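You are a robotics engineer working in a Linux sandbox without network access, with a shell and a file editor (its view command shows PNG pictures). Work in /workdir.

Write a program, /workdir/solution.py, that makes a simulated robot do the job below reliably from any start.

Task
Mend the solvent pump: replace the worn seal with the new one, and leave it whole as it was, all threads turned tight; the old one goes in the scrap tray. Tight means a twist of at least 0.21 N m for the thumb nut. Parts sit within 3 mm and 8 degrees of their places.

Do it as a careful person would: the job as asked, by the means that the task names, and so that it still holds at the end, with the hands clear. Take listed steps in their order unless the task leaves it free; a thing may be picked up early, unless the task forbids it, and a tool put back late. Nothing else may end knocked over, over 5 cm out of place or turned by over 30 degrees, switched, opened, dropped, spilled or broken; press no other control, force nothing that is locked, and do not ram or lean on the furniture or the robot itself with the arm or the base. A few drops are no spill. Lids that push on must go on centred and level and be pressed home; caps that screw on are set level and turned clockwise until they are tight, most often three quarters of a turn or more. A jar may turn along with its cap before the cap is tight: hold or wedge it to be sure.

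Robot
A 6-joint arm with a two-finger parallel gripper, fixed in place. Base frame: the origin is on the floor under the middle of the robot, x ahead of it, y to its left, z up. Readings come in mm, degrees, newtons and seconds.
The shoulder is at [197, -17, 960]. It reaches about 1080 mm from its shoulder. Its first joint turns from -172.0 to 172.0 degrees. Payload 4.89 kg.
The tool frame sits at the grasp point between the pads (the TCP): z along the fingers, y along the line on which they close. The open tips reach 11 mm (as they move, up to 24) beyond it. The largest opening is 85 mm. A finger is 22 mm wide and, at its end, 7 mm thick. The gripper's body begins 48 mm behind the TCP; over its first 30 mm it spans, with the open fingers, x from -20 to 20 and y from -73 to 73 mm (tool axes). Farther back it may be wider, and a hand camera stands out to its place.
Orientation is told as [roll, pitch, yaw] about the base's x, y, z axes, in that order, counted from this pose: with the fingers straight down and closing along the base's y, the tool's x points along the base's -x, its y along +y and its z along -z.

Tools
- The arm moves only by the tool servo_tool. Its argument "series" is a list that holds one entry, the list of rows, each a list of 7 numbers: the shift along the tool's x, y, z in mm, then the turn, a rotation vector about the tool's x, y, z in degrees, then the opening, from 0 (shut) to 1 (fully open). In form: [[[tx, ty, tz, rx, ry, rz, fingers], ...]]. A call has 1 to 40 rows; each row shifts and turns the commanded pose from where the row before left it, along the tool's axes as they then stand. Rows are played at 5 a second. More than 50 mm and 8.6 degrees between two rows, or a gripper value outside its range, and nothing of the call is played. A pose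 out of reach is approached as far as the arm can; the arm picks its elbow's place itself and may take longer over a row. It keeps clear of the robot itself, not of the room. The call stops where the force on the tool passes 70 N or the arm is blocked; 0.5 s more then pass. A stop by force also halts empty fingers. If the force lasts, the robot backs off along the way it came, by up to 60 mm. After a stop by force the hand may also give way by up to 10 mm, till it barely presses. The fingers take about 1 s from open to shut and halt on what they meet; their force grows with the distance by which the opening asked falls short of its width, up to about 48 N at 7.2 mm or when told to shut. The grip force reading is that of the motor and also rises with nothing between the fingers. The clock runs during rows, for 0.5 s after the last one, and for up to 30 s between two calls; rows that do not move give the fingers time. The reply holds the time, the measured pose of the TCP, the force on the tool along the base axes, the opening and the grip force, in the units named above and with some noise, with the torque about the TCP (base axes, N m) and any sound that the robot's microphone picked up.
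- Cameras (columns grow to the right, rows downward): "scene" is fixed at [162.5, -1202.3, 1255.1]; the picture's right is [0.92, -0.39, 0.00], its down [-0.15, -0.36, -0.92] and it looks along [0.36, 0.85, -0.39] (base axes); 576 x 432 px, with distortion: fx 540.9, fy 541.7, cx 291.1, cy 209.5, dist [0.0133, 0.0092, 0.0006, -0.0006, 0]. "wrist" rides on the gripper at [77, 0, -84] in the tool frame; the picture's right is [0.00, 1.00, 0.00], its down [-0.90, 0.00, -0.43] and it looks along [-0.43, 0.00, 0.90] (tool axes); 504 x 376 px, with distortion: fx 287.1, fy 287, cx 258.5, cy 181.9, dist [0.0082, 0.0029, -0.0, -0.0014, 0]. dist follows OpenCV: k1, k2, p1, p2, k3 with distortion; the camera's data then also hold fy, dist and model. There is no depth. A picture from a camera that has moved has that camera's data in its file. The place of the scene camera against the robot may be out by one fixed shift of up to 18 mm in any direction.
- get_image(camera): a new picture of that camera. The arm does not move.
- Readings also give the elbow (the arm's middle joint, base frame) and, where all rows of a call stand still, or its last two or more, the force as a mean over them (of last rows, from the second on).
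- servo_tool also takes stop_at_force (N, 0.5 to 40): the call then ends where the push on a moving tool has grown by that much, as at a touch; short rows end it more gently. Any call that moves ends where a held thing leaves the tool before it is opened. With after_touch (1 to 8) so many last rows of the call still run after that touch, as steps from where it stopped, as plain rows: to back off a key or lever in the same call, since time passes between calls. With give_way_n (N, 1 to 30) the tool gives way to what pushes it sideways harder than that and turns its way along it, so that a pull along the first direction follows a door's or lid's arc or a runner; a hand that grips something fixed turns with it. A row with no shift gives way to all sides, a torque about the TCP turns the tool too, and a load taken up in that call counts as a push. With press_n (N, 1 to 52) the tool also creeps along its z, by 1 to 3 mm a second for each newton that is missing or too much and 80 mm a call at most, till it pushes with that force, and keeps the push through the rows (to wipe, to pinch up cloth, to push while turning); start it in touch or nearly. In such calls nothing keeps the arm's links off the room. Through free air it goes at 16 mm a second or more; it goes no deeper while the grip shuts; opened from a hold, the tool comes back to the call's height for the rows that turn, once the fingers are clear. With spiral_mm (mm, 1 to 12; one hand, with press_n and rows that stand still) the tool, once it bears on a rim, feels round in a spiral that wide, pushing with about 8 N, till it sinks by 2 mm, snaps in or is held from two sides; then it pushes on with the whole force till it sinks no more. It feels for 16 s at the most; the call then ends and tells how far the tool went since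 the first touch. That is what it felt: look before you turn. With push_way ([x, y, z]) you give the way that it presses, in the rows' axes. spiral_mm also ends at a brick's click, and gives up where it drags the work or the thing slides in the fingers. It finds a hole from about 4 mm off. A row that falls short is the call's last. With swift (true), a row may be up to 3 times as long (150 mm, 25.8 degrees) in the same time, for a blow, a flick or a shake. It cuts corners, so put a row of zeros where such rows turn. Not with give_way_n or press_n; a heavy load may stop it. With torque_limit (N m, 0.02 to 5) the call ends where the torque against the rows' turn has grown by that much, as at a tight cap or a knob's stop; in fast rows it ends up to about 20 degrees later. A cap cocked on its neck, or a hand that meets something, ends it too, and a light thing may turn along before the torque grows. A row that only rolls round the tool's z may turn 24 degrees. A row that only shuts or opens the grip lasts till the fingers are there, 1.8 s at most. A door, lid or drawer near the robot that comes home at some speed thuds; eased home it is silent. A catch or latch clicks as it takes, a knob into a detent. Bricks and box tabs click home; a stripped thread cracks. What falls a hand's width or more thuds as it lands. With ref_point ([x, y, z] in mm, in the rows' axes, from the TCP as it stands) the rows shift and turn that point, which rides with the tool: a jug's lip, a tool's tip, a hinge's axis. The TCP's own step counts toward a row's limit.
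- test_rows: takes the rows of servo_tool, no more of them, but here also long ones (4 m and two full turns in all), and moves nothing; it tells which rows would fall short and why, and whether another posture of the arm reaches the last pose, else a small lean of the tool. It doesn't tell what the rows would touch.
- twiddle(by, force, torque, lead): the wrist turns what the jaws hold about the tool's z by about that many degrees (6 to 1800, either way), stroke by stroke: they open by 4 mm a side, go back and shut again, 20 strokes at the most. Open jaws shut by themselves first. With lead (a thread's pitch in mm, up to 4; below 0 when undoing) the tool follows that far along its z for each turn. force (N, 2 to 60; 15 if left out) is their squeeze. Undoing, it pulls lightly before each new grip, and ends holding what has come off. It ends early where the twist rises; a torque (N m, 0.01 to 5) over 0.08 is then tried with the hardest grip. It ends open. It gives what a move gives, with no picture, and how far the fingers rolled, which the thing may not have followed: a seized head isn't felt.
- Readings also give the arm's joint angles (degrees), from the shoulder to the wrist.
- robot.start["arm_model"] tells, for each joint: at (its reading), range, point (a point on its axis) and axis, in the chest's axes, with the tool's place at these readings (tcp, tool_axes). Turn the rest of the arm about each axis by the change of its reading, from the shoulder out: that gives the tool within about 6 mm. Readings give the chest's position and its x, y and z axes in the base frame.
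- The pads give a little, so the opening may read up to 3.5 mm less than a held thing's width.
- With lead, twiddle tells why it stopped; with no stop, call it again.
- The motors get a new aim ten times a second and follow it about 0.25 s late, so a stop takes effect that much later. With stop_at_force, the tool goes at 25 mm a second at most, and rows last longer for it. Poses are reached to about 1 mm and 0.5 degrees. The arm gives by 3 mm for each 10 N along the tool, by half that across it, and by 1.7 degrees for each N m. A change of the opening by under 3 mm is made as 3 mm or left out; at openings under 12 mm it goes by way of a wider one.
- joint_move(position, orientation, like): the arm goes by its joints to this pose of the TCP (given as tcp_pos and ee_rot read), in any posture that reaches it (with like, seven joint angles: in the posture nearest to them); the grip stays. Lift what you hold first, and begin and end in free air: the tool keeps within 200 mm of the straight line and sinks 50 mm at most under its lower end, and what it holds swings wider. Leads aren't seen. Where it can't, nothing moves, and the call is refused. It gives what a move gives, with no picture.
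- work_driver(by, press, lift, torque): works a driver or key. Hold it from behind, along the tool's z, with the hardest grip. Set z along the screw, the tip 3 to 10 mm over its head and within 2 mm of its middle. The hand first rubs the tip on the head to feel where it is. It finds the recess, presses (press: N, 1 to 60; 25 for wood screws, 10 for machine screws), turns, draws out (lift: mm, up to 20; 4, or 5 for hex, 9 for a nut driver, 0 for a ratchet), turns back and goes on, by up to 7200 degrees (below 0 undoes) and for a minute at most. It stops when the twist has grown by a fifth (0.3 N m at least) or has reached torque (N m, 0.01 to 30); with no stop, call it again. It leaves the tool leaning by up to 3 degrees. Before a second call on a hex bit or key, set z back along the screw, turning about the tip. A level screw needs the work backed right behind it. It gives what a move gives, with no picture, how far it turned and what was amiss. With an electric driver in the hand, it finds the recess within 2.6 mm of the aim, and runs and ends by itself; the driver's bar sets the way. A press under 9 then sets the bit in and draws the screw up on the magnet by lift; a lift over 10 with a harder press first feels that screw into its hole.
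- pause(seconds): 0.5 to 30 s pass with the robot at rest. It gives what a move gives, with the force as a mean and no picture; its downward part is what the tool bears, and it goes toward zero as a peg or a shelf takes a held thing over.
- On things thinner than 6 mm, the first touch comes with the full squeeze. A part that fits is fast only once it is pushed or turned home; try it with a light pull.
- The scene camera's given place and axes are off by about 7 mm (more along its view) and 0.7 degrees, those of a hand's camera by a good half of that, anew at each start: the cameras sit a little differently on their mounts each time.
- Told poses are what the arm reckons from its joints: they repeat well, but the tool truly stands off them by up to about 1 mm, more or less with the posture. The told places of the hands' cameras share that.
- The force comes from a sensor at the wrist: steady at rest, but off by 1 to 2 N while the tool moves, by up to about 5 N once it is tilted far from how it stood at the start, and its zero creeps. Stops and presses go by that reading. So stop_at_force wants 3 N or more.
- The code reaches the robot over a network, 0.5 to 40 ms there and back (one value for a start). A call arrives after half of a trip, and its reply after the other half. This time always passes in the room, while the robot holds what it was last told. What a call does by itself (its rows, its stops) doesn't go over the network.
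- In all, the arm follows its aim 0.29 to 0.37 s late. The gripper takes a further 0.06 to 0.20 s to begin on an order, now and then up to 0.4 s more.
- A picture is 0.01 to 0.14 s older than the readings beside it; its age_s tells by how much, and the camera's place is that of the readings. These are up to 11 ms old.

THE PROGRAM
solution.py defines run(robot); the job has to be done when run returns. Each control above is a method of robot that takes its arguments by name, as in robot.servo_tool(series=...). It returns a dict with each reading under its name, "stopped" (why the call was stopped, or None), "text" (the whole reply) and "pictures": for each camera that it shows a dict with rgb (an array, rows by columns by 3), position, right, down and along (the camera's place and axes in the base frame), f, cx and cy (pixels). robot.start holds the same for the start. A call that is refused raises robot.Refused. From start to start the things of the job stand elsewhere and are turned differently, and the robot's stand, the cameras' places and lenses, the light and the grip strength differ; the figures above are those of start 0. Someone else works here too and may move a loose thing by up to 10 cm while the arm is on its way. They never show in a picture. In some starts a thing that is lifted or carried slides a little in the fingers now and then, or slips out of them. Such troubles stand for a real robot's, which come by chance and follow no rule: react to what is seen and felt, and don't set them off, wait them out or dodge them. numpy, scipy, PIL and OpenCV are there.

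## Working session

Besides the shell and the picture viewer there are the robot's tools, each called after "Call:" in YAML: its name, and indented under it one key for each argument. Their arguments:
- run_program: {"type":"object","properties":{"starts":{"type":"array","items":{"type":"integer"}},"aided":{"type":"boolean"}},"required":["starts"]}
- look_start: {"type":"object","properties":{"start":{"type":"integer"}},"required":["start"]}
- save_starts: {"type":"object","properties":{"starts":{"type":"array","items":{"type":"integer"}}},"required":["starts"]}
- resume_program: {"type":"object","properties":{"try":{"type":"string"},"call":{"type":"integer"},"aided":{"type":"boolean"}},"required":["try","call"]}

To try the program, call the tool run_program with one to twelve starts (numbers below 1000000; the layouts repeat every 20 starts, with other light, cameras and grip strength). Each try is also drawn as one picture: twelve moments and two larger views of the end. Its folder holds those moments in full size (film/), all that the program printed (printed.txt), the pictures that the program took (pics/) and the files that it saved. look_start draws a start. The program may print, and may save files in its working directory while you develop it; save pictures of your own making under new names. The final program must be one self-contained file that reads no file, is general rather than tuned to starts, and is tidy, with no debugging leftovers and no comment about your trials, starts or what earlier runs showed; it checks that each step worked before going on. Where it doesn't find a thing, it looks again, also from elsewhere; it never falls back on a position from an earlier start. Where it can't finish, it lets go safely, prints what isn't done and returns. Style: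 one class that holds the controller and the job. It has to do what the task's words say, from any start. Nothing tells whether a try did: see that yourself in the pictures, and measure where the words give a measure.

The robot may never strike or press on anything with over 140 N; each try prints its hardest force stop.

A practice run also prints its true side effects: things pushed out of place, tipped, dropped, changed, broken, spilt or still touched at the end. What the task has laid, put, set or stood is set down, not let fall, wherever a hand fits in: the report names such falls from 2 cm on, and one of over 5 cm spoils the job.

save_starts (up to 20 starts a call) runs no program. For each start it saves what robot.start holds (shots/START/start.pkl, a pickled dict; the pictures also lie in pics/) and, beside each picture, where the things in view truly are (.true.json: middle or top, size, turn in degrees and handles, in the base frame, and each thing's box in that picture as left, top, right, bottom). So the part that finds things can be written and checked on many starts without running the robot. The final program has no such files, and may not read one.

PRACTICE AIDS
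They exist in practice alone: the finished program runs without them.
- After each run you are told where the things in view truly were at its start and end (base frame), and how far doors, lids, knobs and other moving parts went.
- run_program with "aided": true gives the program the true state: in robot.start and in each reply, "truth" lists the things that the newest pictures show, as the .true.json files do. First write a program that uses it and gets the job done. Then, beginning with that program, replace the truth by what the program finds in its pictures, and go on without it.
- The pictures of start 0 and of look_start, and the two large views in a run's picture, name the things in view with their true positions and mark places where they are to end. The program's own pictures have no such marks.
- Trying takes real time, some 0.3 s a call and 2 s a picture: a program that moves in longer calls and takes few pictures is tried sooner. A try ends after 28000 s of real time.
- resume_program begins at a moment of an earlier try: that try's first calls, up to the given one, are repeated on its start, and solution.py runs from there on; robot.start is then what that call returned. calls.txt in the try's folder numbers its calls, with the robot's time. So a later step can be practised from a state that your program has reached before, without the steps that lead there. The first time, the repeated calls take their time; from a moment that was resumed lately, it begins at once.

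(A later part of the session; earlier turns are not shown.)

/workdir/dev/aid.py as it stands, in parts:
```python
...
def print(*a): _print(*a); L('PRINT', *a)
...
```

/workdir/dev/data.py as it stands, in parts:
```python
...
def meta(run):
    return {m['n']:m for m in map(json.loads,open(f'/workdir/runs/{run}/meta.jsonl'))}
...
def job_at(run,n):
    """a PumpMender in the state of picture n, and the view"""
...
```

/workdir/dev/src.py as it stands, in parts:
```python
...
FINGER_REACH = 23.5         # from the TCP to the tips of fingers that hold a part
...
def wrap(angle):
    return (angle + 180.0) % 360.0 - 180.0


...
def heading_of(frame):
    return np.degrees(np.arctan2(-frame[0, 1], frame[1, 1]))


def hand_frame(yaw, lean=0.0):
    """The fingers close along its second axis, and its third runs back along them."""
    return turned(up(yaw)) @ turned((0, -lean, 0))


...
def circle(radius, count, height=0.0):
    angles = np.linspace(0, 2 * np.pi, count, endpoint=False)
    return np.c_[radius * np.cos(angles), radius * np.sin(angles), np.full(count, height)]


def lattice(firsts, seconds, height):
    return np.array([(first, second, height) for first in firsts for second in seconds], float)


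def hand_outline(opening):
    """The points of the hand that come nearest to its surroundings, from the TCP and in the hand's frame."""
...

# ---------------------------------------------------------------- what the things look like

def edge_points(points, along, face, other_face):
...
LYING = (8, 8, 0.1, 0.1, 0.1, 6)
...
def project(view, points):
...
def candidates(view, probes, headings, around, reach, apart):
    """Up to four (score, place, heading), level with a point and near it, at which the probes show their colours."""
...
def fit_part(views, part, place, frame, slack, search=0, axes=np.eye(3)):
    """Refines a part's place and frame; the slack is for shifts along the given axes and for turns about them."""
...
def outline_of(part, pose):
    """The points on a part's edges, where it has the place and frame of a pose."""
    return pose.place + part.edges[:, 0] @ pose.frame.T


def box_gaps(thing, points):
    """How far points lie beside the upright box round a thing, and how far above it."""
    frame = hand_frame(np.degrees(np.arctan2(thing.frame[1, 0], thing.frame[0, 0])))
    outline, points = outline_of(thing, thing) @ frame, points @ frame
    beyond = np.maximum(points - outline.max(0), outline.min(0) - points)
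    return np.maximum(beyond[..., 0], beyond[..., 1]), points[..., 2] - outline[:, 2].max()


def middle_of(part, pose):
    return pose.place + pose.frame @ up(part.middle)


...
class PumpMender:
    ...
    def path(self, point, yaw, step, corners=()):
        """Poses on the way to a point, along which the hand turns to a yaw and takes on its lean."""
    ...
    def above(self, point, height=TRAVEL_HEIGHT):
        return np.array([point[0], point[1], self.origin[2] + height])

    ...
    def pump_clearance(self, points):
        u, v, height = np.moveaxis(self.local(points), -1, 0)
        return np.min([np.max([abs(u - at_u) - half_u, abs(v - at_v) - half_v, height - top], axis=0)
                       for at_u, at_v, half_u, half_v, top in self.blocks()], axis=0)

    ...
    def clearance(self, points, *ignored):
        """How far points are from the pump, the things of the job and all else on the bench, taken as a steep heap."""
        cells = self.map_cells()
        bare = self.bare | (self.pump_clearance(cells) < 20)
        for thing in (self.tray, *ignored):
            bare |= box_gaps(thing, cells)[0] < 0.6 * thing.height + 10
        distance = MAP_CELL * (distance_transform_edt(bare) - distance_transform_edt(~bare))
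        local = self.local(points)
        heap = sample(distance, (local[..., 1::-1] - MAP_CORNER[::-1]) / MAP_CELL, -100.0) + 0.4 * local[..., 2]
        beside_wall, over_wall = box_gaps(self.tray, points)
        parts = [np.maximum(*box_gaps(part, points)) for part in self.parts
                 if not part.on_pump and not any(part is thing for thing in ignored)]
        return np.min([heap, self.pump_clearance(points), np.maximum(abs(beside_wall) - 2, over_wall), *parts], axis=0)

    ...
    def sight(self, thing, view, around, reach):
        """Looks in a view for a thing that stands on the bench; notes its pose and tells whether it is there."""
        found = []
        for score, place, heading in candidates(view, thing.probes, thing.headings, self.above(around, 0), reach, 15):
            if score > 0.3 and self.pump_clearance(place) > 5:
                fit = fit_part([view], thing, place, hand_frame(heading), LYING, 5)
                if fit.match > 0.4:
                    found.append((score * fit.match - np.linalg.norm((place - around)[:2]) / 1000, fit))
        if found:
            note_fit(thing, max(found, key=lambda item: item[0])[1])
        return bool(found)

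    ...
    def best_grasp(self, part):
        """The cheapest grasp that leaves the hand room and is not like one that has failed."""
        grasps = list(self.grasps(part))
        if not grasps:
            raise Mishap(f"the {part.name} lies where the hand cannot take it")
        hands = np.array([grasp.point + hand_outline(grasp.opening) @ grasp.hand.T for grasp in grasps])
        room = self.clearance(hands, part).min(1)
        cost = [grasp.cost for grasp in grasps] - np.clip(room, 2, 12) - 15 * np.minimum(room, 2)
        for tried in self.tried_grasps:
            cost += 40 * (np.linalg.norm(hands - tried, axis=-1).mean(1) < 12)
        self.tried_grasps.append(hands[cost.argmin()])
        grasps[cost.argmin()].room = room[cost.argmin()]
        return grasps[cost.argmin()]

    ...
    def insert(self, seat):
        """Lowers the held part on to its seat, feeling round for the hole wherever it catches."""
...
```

```bash
cd /workdir; L=runs/028_start448/log.txt; n=$(grep -n "^GRASP worn" $L | head -1 | cut -d: -f1); f() { sed -E 's/(new_seal|clamp_bar|pump_head|thumb_nut)\[[^]]*\]y-?[0-9]+t[0-9]+ ?//g' | cut -c1-210; }; sed -n "$((n-2)),$((n+9))p" $L | f; echo ...;  n=$(grep -n "^GRASP worn" $L | sed -n 3p | cut -d: -f1); sed -n "$((n)),$((n+26))p" $L | f; echo ...; n=$(grep -n "^GRASP worn" $L | sed -n 4p | cut -d: -f1); sed -n "$((n-8)),$((n+18))p" $L | f
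```

```text
#148 PIC worn_seal[657, -531, 751]y-32t90 scrap_tray[621, -590, 752]y-123t0
SIGHT scrap tray reach 130 True [620.6, -589.3, 739.9] 50.6 err [-0.4, 0.7]
GRASP worn seal off [-0.0, -0.0, 20.0] yaw -32 lean 0 w 12.0 cost 2.0 room 7.9
#149 servo 5  t 354.5 [658.0, -530.8, 935.4] [-0.2, 0.0, -31.5] j6 -19.7 F [-0.2, -0.1, 0.0] Tz 0.01 gap 26.4 0.0 
#150 servo 4  t 356.0 [657.9, -530.7, 819.5] [-0.1, 0.0, -31.5] j6 -19.7 F [0.1, 0.4, 0.3] Tz 0.01 gap 26.4 0.0 
#151 servo 2 {'stop_at_force': 6} t 357.8 [657.9, -530.6, 796.4] [-0.1, 0.0, -31.5] j6 -19.7 F [0.0, 0.1, 0.3] Tz 0.0 gap 26.4 0.1 
#152 servo 6 {'stop_at_force': 6} t 359.6 [657.7, -530.9, 772.7] [-0.1, 0.0, -31.5] j6 -19.7 F [-0.3, 0.2, 0.5] Tz 0.0 gap 26.4 0.1 
#153 servo 1  t 365.3 [657.7, -530.9, 772.8] [-0.1, -0.1, -31.5] j6 -19.7 F [-0.13, 0.16, 0.69] Tz 0.01 gap 14.7 31.7 
PRINT Setback: the fingers did not close on the worn seal.
#154 servo 1  t 366.6 [657.7, -530.8, 771.6] [-0.1, -0.1, -31.5] j6 -19.7 F [0.08, 0.1, 0.55] Tz 0.01 gap 29.1 0.1 
#155 servo 6  t 368.4 [657.9, -530.8, 935.6] [-0.1, -0.1, -31.5] j6 -19.7 F [0.1, -0.1, 0.1] Tz 0.01 gap 29.1 0.0 
#156 servo 5  t 370.1 [621.0, -589.1, 965.4] [-0.1, -0.2, -0.3] j6 -55.6 F [0.1, 0.1, -0.6] Tz 0.0 gap 85.2 0.2 
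...
GRASP worn seal off [-0.0, -0.0, 20.0] yaw -31 lean 15 w 13.4 cost 17.0 room 13.5
#225 servo 5  t 524.0 [643.5, -520.3, 934.3] [-0.3, 0.0, -31.1] j6 -20.4 F [-0.5, -0.3, -0.4] Tz -0.01 gap 27.6 0.0 
#226 servo 3  t 525.3 [643.7, -520.0, 934.4] [0.0, -14.9, -31.2] j6 -21.4 F [-0.6, -0.8, 0.3] Tz 0.05 gap 27.6 0.1 
#227 servo 4  t 526.8 [643.5, -519.9, 816.3] [0.0, -14.9, -31.2] j6 -21.5 F [-0.9, -0.7, 0.2] Tz 0.04 gap 27.6 0.1 
#228 servo 2 {'stop_at_force': 6} t 528.6 [649.0, -523.2, 794.1] [0.0, -14.9, -31.2] j6 -21.3 F [-1.0, -0.2, 0.7] Tz 0.04 gap 27.6 0.1 
#229 servo 6 {'stop_at_force': 6} t 530.4 [653.8, -525.9, 770.4] [0.0, -14.9, -31.2] j6 -21.1 F [-0.9, -0.4, 0.5] Tz 0.04 gap 27.6 0.0 
#230 servo 1  t 536.1 [653.8, -525.9, 770.5] [0.0, -14.9, -31.2] j6 -21.1 F [-0.7, -0.53, 0.63] Tz 0.04 gap 14.7 25.3 
CARRY worn seal to [90, -175, 70] [30, 50, 50, 50]
#231 servo 5  t 538.0 [653.9, -526.7, 809.4] [0.0, 0.0, -31.2] j6 -20.1 F [-0.5, -0.1, -0.9] Tz -0.01 gap 14.7 25.6 
CARRY worn seal to [62, -234, 61] [50, 50, 50, 45, 41, 41]
#232 servo 7  t 540.4 [625.2, -586.1, 801.3] [-0.2, 0.0, -0.3] j6 -55.2 F [-0.4, 0.1, -1.0] Tz -0.02 gap 14.7 25.6 
#233 servo 2  t 541.5 [625.3, -586.1, 801.4] [-0.2, 0.0, -0.4] j6 -55.1 F [-0.54, 0.21, -1.13] Tz -0.03 gap 14.7 25.2 
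#234 servo 14 {'stop_at_force': 4} t 543.7 [625.4, -585.8, 782.7] [-0.2, -0.1, -0.4] j6 -55.1 F [-0.7, -0.2, 0.5] Tz 0.0 gap 14.7 25.6 stopped in row 8: the force on the tool changed by as much as was asked; th
#235 servo 1  t 544.9 [625.4, -585.8, 782.7] [-0.2, -0.1, -0.3] j6 -55.1 F [-0.38, -0.11, 0.26] Tz 0.0 gap 28.5 0.1 
#236 servo 5  t 546.6 [625.5, -586.1, 934.5] [0.2, 0.2, -0.3] j6 -55.1 F [-0.6, 0.1, -0.3] Tz -0.03 gap 28.5 0.1 
#237 servo 2  t 548.3 [626.0, -586.6, 965.2] [0.0, 0.1, -0.4] j6 -55.1 F [-0.7, 0.0, -0.5] Tz -0.02 gap 85.2 0.1 
#238 PIC worn_seal[628, -584, 751]y0t90 scrap_tray[626, -650, 752]y-91t0
SIGHT scrap tray reach 130 True [625.0, -650.6, 739.9] 88.8 err [-1.0, -0.6]
#239 servo 13  t 552.3 [624.8, -651.3, 964.5] [-0.1, 0.1, -90.6] j6 32.6 F [-0.3, -0.4, -0.4] Tz -0.02 gap 85.2 0.0 
#240 PIC worn_seal[628, -584, 751]y0t90 scrap_tray[626, -650, 752]y-91t0
SIGHT scrap tray reach 130 True [625.6, -651.3, 739.9] 88.6 err [-0.4, -1.3]
INTRAY False
PRINT Setback: the worn seal is not in the tray.
#241 servo 13  t 556.3 [625.5, -652.1, 965.0] [0.0, 0.2, -0.4] j6 -57.5 F [-0.5, -0.4, 0.2] Tz -0.01 gap 85.2 0.0 
#242 PIC worn_seal[628, -584, 751]y0t90 scrap_tray[626, -650, 752]y-91t0
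SIGHT scrap tray reach 130 True [625.2, -650.9, 739.9] 88.4 err [-0.8, -0.9]
#243 servo 13  t 560.2 [625.4, -651.7, 964.7] [-0.1, 0.2, -90.7] j6 32.7 F [-0.5, 0.0, -0.6] Tz 0.0 gap 85.2 0.1 
...
#266 servo 16  t 604.4 [652.8, -582.2, 935.1] [-0.4, -0.2, -170.1] j6 116.3 F [-0.9, -0.1, 0.2] Tz -0.01 gap 85.2 0.2 
#267 servo 4  t 605.8 [652.1, -583.0, 837.2] [-0.4, -0.2, -170.0] j6 116.2 F [-0.5, -0.1, 0.0] Tz 0.0 gap 85.2 0.1 
#268 PIC worn_seal[628, -584, 751]y0t90 scrap_tray[626, -650, 752]y-91t0
FIT worn seal reach 40 ('f', [65.8, -227.6, 11.6], 'tilt', 88, 'match', 0.62) true tilt 90 err 1.2
#269 servo 4  t 613.6 [652.3, -582.8, 934.5] [-0.3, -0.2, -170.0] j6 116.2 F [-0.5, 0.1, 0.1] Tz -0.02 gap 85.2 0.1 
#270 servo 23  t 618.9 [625.4, -651.1, 934.6] [0.0, 0.1, -0.3] j6 -57.6 F [-0.3, 0.1, 0.2] Tz -0.01 gap 85.2 0.0 
#271 PIC worn_seal[628, -584, 751]y0t90 scrap_tray[626, -650, 752]y-91t0
SIGHT scrap tray reach 130 True [625.6, -650.8, 739.9] 88.7 err [-0.4, -0.8]
GRASP worn seal off [-0.0, -0.0, 20.0] yaw -2 lean 0 w 13.0 cost 2.9 room 12.4
#272 servo 3  t 620.9 [628.6, -584.8, 934.8] [0.0, 0.1, -2.3] j6 -52.9 F [-0.2, -0.2, 0.1] Tz 0.0 gap 27.3 0.1 
#273 servo 4  t 622.4 [628.3, -584.7, 819.1] [0.1, 0.1, -2.3] j6 -53.0 F [-0.3, 0.0, 0.5] Tz 0.0 gap 27.3 0.0 
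#274 servo 2 {'stop_at_force': 6} t 624.2 [628.0, -584.2, 795.6] [0.1, 0.1, -2.3] j6 -53.0 F [-0.5, -0.3, -0.1] Tz 0.0 gap 27.3 0.0 
#275 servo 6 {'stop_at_force': 6} t 626.0 [628.0, -584.5, 771.5] [0.1, 0.1, -2.3] j6 -53.0 F [-0.6, -0.1, 0.0] Tz 0.01 gap 27.3 0.1 
#276 servo 1  t 631.7 [628.0, -584.4, 771.7] [0.1, 0.1, -2.3] j6 -52.9 F [-0.67, -0.03, 0.15] Tz -0.02 gap 14.7 25.4 
CARRY worn seal to [62, -299, 62] [30, 49, 49, 49, 44, 41, 41]
#277 servo 8  t 634.3 [624.7, -650.5, 801.7] [0.5, 0.2, -0.4] j6 -57.6 F [-0.7, 0.3, -0.8] Tz -0.01 gap 14.7 24.9 
#278 servo 2  t 635.4 [624.8, -650.5, 801.8] [0.5, 0.2, -0.4] j6 -57.6 F [-0.37, 0.33, -0.88] Tz -0.02 gap 14.7 25.6 
#279 servo 14 {'stop_at_force': 4} t 637.1 [624.8, -650.7, 794.5] [-0.2, 0.1, -0.4] j6 -57.5 F [-0.2, 0.4, 1.9] Tz -0.01 gap 14.7 42.8 stopped in row 6: the force on the tool changed by as much as was asked; th
PRINT Setback: something lies where the worn seal was to go.
#280 PIC worn_seal[625, -649, 774]y-1t91 scrap_tray[623, -715, 777]y-90t1
HELD worn seal [1.2, 6.1, -21.6] was [0.5, 6.0, -20.2]
PARK worn seal [40.0, -170.0, 0.0] 0 0
CARRY worn seal to [38, -170, 63] [41, 41, 53, 53, 53, 53, 53, 43, 41, 41]
#281 servo 11  t 641.3 [602.5, -520.6, 803.4] [0.3, 0.0, -0.4] j6 -53.7 F [-0.4, -0.1, -0.9] Tz 0.0 gap 14.7 25.6 
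#282 servo 2  t 642.4 [602.2, -520.5, 798.7] [0.3, 0.1, -0.4] j6 -53.7 F [-0.5, 0.3, -0.5] Tz 0.0 gap 14.7 26.8 
#283 servo 14 {'stop_at_force': 4} t 645.4 [602.7, -521.2, 771.8] [0.0, 0.1, -0.4] j6 -53.6 F [-0.3, -0.3, 0.6] Tz 0.0 gap 14.7 26.8 stopped in row 12: the force on the tool changed by as much as was asked; the
#284 servo 1  t 646.4 [602.7, -521.2, 771.7] [0.0, 0.1, -0.5] j6 -53.6 F [-0.53, -0.16, 0.24] Tz 0.0 gap 28.5 0.1 
```

```bash
cd /workdir; python - <<'EOF'
p='dev/src.py'; s=open(p).read()
def sub(a,b,n=1):
    global s
    assert s.count(a)==n,(a,s.count(a))
    s=s.replace(a,b)
sub('''# ---------------------------------------------------------------- what the things look like
''','''def closing_outline(opening, width):
    """The hand's outline, and the points through which its fingertips close on something of this width."""
    halves = np.array([opening / 2, width / 2 + 2])
    return np.vstack([hand_outline(opening), lattice((-8, 0, 8), np.r_[-halves, halves], -FINGER_REACH)])


# ---------------------------------------------------------------- what the things look like
''')
sub("grasp.point + hand_outline(grasp.opening) @ grasp.hand.T for grasp","grasp.point + closing_outline(grasp.opening, grasp.width) @ grasp.hand.T for grasp")
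open(p,'w').write(s)
EOF
awk 'length>120' dev/src.py
python - <<'EOF'
import sys,json,glob; sys.path.insert(0,'/workdir/dev')
import data,src,src_v7,numpy as np
from src import *
# replay grasp choices from recorded states: old outline against new
import collections
out=[]
for f in sorted(glob.glob('/workdir/runs/02[578]_start*/fits.jsonl')):
    run=f.split('/')[-2]; F=[json.loads(l) for l in open(f)]
    for a,b in zip(F,F[1:]):
        if a['reach']!=40 or not a['t']: continue
        if a['name'] not in b['state']: continue
    for a in F:
        if a['reach']==40 and run=='028_start448' : out.append((run,a)); 
run,a=out[1]
job,v,M=data.job_at(run,a['pics'][-1])
for p in (*job.parts,job.tray):
    pl,fr,on=a['state'][p.name]; p.place,p.frame,p.on_pump=np.array(pl),np.array(fr),on
job.bare[:]=True; p=job.worn_seal; p.tumbled=True
g=job.best_grasp(p); print(g.yaw,g.lean,g.width,g.room,g.cost)
EOF
```

```text
-31.674404973239533 0 12.00028134529688 2.345150645345697 1.9607781694638398
```

```bash
cd /workdir; grep "SIGHT scrap" runs/028_start448/log.txt | head -8; python - <<'EOF'
import sys,json,glob,re; sys.path.insert(0,'/workdir/dev')
import data,src,numpy as np,cv2
from src import *
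from PIL import Image
ims=[]
for n in (148,):
    job,v,M=data.job_at('028_start448',n)
    t=job.tray; t.place=np.array([621,-590,740.]); 
    print(job.sight(t,v,t.place,130),t.place,heading_of(t.frame))
    im=cv2.resize(v.rgb.clip(0,255).astype('uint8'),None,fx=3,fy=3)
    for p in project(v,outline_of(t,t)): cv2.circle(im,tuple((p*3+1).round().astype(int)),2,(255,255,0),-1)
    ims.append(im)
Image.fromarray(np.hstack(ims)).save('/tmp/a.png')
# heading errors of all tray sightings
E=[]
for f in sorted(glob.glob('/workdir/runs/02[0-8]_start*/log.txt')):
    last=None
    for l in open(f):
        if ' PIC' in l:
            m=re.search(r'scrap_tray\[[^\]]*\]y(-?\d+)',l); last=m and float(m.group(1))
        m=re.match(r'SIGHT scrap tray reach (\d+) True \[[^\]]*\] (-?[\d.]+)',l)
        if m and last is not None: E.append((abs(wrap(2*(float(m.group(2))-last))/2),m.group(1),f.split('/')[-2]))
E.sort(reverse=True); print(len(E),np.percentile([e[0] for e in E],[50,90,97]),E[:14])
EOF
```

```text
SIGHT scrap tray reach 520 True [618.4, -588.5, 739.9] 56.7 err [-2.6, 1.5]
SIGHT scrap tray reach 130 True [621.4, -590.5, 739.9] 56.5 err [0.4, -0.5]
SIGHT scrap tray reach 130 True [619.7, -593.2, 739.9] 56.6 err [-1.3, -3.2]
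SIGHT scrap tray reach 130 True [621.8, -590.8, 739.9] 56.4 err [0.8, -0.8]
SIGHT scrap tray reach 130 True [621.9, -589.3, 739.9] 52.5 err [0.9, 0.7]
SIGHT scrap tray reach 130 True [620.6, -589.3, 739.9] 50.6 err [-0.4, 0.7]
SIGHT scrap tray reach 130 True [625.1, -586.7, 739.9] 57.3 err [0.1, 0.3]
SIGHT scrap tray reach 130 True [625.4, -587.3, 739.9] 58.1 err [0.4, -0.3]
True [ 620.62939099 -589.33427482  739.89904936] 50.59544187735799
360 [0.4   1.01  4.884] [(89.6, '520', '027_start446'), (89.19999999999999, '520', '027_start444'), (89.19999999999999, '520', '021_start309'), (89.0, '520', '023_start352'), (85.80000000000001, '30', '026_start428'), (6.399999999999977, '130', '028_start456'), (6.399999999999977, '130', '028_start448'), (6.399999999999977, '130', '025_start420'), (5.899999999999977, '130', '028_start456'), (5.800000000000011, '130', '025_start420'), (5.5, '130', '025_start420'), (4.699999999999989, '130', '025_start420'), (4.5, '130', '028_start448'), (4.0, '130', '028_start448')]
```

View /tmp/a.png

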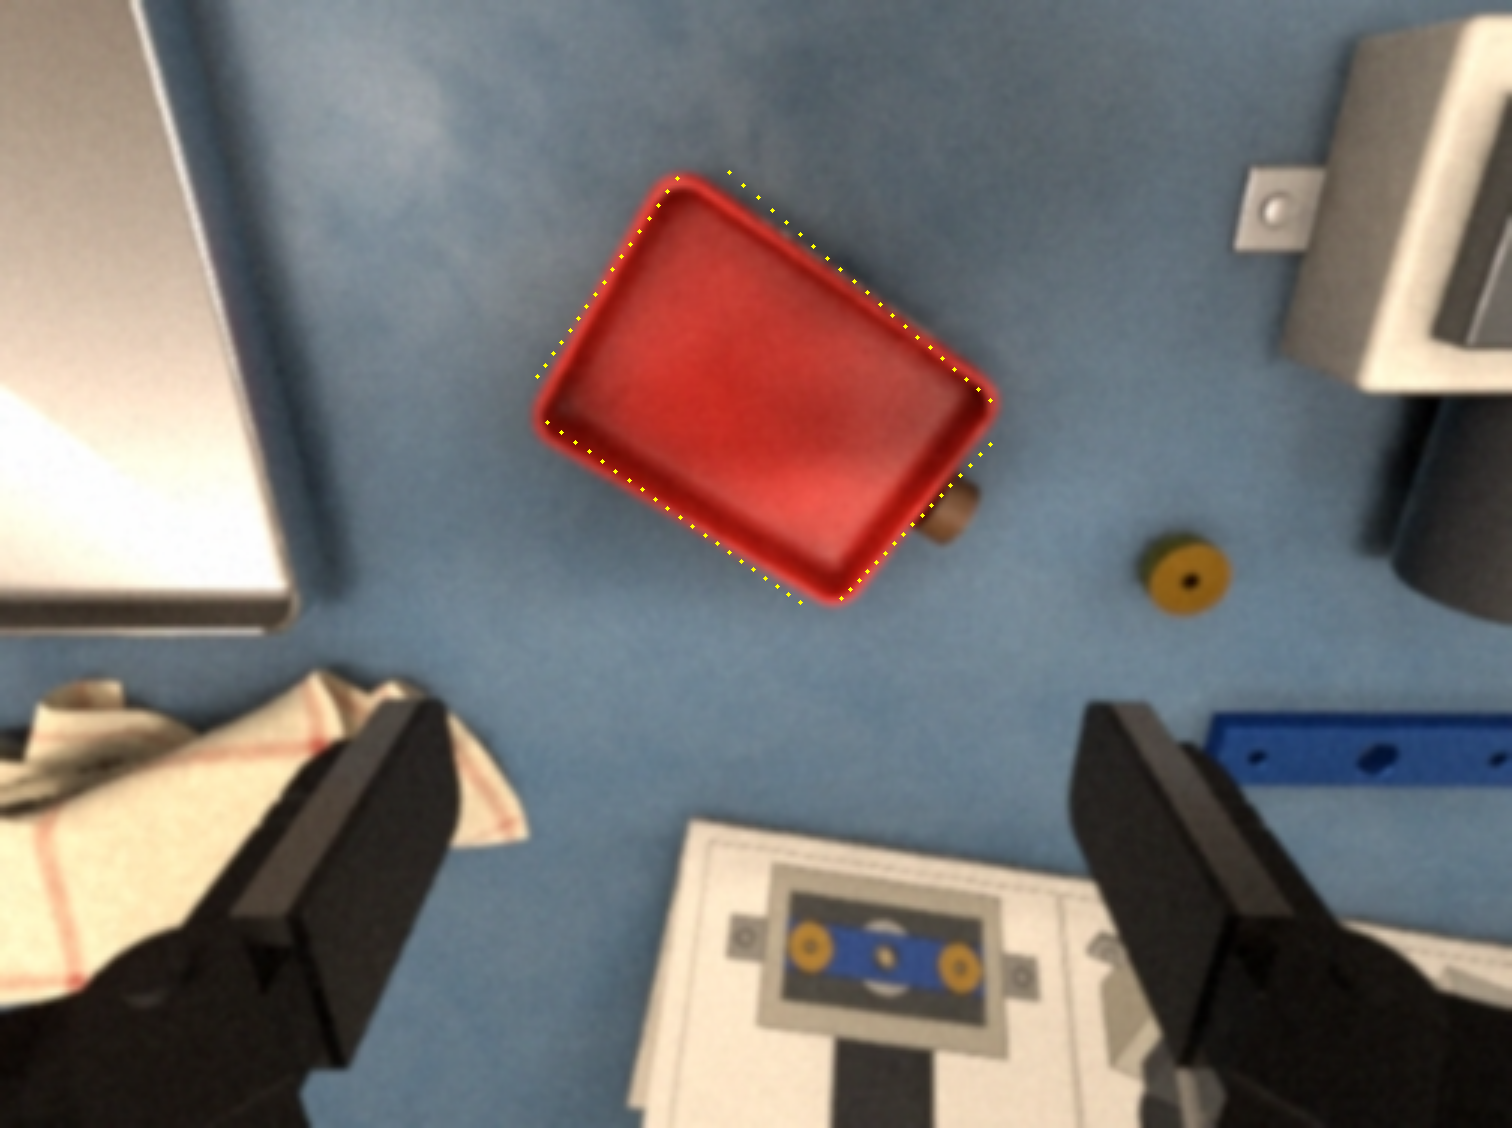

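```bash
cd /workdir; python - <<'EOF'
p='dev/src.py'; s=open(p).read()
def sub(a,b,n=1):
    global s
    assert s.count(a)==n,(a,s.count(a))
    s=s.replace(a,b)
sub('''        found = []
        for score, place, heading in candidates(view, thing.probes, thing.headings, self.above(around, 0), reach, 15):
            if score > 0.3 and self.pump_clearance(place) > 5:
                fit = fit_part([view], thing, place, hand_frame(heading), LYING, 5)
''','''        guesses, found = candidates(view, thing.probes, thing.headings, self.above(around, 0), reach, 15), []
        for (score, place, heading), turn in product(guesses, (0, -7, 7, 90) if thing.half_length else (0,)):
            if score > 0.3 and self.pump_clearance(place) > 5:
                fit = fit_part([view], thing, place, hand_frame(heading + turn), LYING, 5)
''')
open(p,'w').write(s)
EOF
cat > dev/traychk.py <<'EOF'
import sys,json,glob,re; sys.path.insert(0,'/workdir/dev')
import data,src,numpy as np
from src import *
from multiprocessing import Pool
C=[]
for f in sorted(glob.glob('/workdir/runs/02[0-8]_start*/log.txt')):
    last=None; run=f.split('/')[-2]
    if run.startswith('024'): continue
    for l in open(f):
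        if ' PIC' in l:
            n=int(l.split()[0][1:]); m=re.search(r'scrap_tray\[(-?\d+), (-?\d+), \d+\]y(-?\d+)',l); last=m and [float(x) for x in m.groups()]
        m=re.match(r'SIGHT scrap tray reach (\d+) True (\[[^\]]*\]) (-?[\d.]+)',l)
        if m and last and m.group(1)!='30': C.append((run,n,int(m.group(1)),last,eval(m.group(2)),float(m.group(3))))
def one(c):
    run,n,reach,T,p,h=c
    try: job,v,M=data.job_at(run,n)
    except Exception: return None
    t=job.tray
    ok=job.sight(t,v,job.origin if reach==520 else np.array(p),reach)
    e=lambda p,h:(round(float(np.hypot(p[0]-T[0],p[1]-T[1])),1),round(float(abs(wrap(2*(h-T[2]))/2)),1))
    return run,n,reach,e(p,h),e(t.place,heading_of(t.frame)) if ok else None
if __name__=='__main__':
    with Pool(2) as p: R=[r for r in p.map(one,C) if r]
    print(len(R),'lost',[r for r in R if not r[4]])
    R=[r for r in R if r[4]]
    for k in (3,4): print(np.percentile([r[k] for r in R],[50,90,98,100],axis=0).T.round(1).tolist())
    print(sorted(R,key=lambda r:-r[4][1])[:6]); print(sorted(R,key=lambda r:-r[4][0])[:6])
EOF
time python dev/traychk.py
python - <<'EOF'
import sys,json,glob; sys.path.insert(0,'/workdir/dev')
import data,src,numpy as np
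from src import *
F=[json.loads(l) for l in open('/workdir/runs/028_start448/fits.jsonl')]
for a in F[2:8:2]:
    job,v,M=data.job_at('028_start448',a['pics'][-1])
    for p in (*job.parts,job.tray):
        pl,fr,on=a['state'][p.name]; p.place,p.frame,p.on_pump=np.array(pl),np.array(fr),on
    job.bare[:]=True; p=job.worn_seal; p.tumbled=True
    print(middle_of(p,p).round(1),job.tray.place.round(1),round(heading_of(job.tray.frame),1),box_gaps(job.tray,middle_of(p,p)))
    g=job.best_grasp(p); print('  ',round(g.yaw),g.lean,round(g.width,1),round(g.room,1),round(g.cost,1))
EOF
```

```text
348 lost [('020_start143', 20, 520, (2.5, 0.5), None), ('021_start303', 20, 520, (2.7, 0.5), None), ('021_start304', 20, 520, (0.9, 0.2), None), ('022_start323', 20, 520, (2.1, 0.3), None), ('027_start443', 20, 520, (0.8, 0.7), None)]
[[1.1, 3.1, 6.8, 27.7], [0.4, 1.0, 6.0, 89.6]]
[[1.0, 2.0, 2.7, 4.5], [0.3, 0.8, 1.7, 2.1]]
[('027_start442', 20, 520, (6.7, 1.8), (4.5, 2.1)), ('022_start327', 20, 520, (2.1, 0.5), (2.4, 1.9)), ('021_start307', 20, 520, (3.3, 0.1), (2.3, 1.8)), ('023_start349', 21, 520, (2.2, 0.3), (0.7, 1.8)), ('025_start420', 20, 520, (3.3, 0.1), (1.8, 1.8)), ('025_start421', 20, 520, (3.0, 0.8), (1.7, 1.8))]
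[('027_start442', 20, 520, (6.7, 1.8), (4.5, 2.1)), ('028_start457', 20, 520, (4.2, 0.0), (4.0, 0.0)), ('027_start442', 118, 130, (3.6, 0.3), (3.6, 0.3)), ('023_start342', 20, 520, (5.2, 1.1), (3.4, 0.7)), ('023_start347', 20, 520, (4.4, 0.2), (3.1, 1.0)), ('028_start342', 20, 520, (4.7, 0.2), (3.0, 0.3))]
[ 657.3 -530.9  751.9] [ 625.8 -586.   739.9] 55.0 (np.float64(3.1771157635030036), np.float64(-13.009775568270811))
   -32 0 12.0 2.3 2.0
[ 658.1 -530.   751.9] [ 626.2 -585.9  739.9] 58.2 (np.float64(4.315406120020327), np.float64(-13.005674765215758))
   -122 0 24.0 1.6 1.0
[ 626.1 -585.9  756.1] [ 625.6 -651.   739.9] 88.6 (np.float64(5.028196711771443), np.float64(-8.782186303394724))
   -180 0 13.4 1.4 3.0
real	3m51.129s
user	7m24.799s
sys	0m2.045s
```

```bash
cd /workdir; python - <<'EOF'
p='dev/src.py'; s=open(p).read()
def sub(a,b,n=1):
    global s
    assert s.count(a)==n,(a,s.count(a))
    s=s.replace(a,b)
sub("halves = np.array([opening / 2, width / 2 + 2])","halves = np.linspace(width / 2 - 3, opening / 2, 4)")
sub('''        beside_wall, over_wall = box_gaps(self.tray, points)
''','''        beside_rim, over_rim = box_gaps(self.tray, points)
        wall = np.maximum(abs(beside_rim + 2.5) - 4, over_rim)
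''')
sub("np.maximum(abs(beside_wall) - 2, over_wall), *parts]","wall, *parts]")
open(p,'w').write(s)
EOF
awk 'length>120' dev/src.py
python - <<'EOF'
import sys,json,glob,re; sys.path.insert(0,'/workdir/dev')
import data,src,src_v7,numpy as np
from src import *
F=[json.loads(l) for l in open('/workdir/runs/028_start448/fits.jsonl')]
for a in F[2:16:2]:
    job,v,M=data.job_at('028_start448',a['pics'][-1])
    for p in (*job.parts,job.tray):
        pl,fr,on=a['state'][p.name]; p.place,p.frame,p.on_pump=np.array(pl),np.array(fr),on
    job.bare[:]=True; p=job.worn_seal; p.tumbled=True
    g=job.best_grasp(p); print(middle_of(p,p).round(1),round(g.yaw),g.lean,round(g.width,1),round(g.room,1),round(g.cost,1))
for run in ('027_start446','027_start444','021_start309','023_start352','020_start143','021_start304'):
    ns=[n for n in data.meta(run) if data.meta(run)[n]['step'].startswith('survey')][:3]
    for n in ns:
        job,v,M=data.job_at(run,n)
        if job.sight(job.tray,v,job.origin,520):
            T=[t for k in ns for t in data.meta(run)[k]['truth'] if t['name']=='scrap tray'][0]
            print(run,n,(job.tray.place-T['centre'])[:2].round(1),round(wrap(2*(heading_of(job.tray.frame)-T['yaw']))/2,1)); break
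EOF
```

```text
[ 657.3 -530.9  751.9] -122 0 24.0 -0.8 11.0
[ 658.1 -530.   751.9] -122 0 24.0 1.8 11.0
[ 626.1 -585.9  756.1] -90 0 24.0 1.8 10.0
[ 603.3 -521.   752.1] -91 0 24.0 2.3 10.0
[ 603.2 -520.3  751.9] -90 0 24.0 1.8 10.0
[ 603.2 -519.1  751.9] -90 0 24.0 1.2 10.0
[ 600.9 -583.   756.2] -91 0 24.0 1.6 10.0
027_start446 16 [-15.1  13.8] -0.5
027_start444 16 [-6.8 22.6] -0.7
021_start309 16 [0.5 2.8] 0.8
023_start352 16 [-13.4   9. ] -0.6
020_start143 16 [-2.4  0.3] 0.4
021_start304 16 [-0.  1.] -0.2
```

```bash
cd /workdir; ls; ls dev; wc dev/src.py
```

```text
dev
pics
runs
shots
solution.py
start0
aid.py
base.py
crops.py
data.py
drops.py
droptab.py
e1.py
e2.py
e3.py
e4.py
e5.py
e6.py
e7.py
e8.py
lab1.py
lab2.py
lab3.py
lab4.py
lg.sh
mont.py
regress.py
replay.py
seated.py
show.py
src.py
src_v1.py
src_v2.py
src_v3a.py
src_v3b.py
src_v3c.py
src_v4a.py
src_v5.py
src_v6.py
src_v7.py
traychk.py
vis.py
 1341  8505 71054 dev/src.py
```

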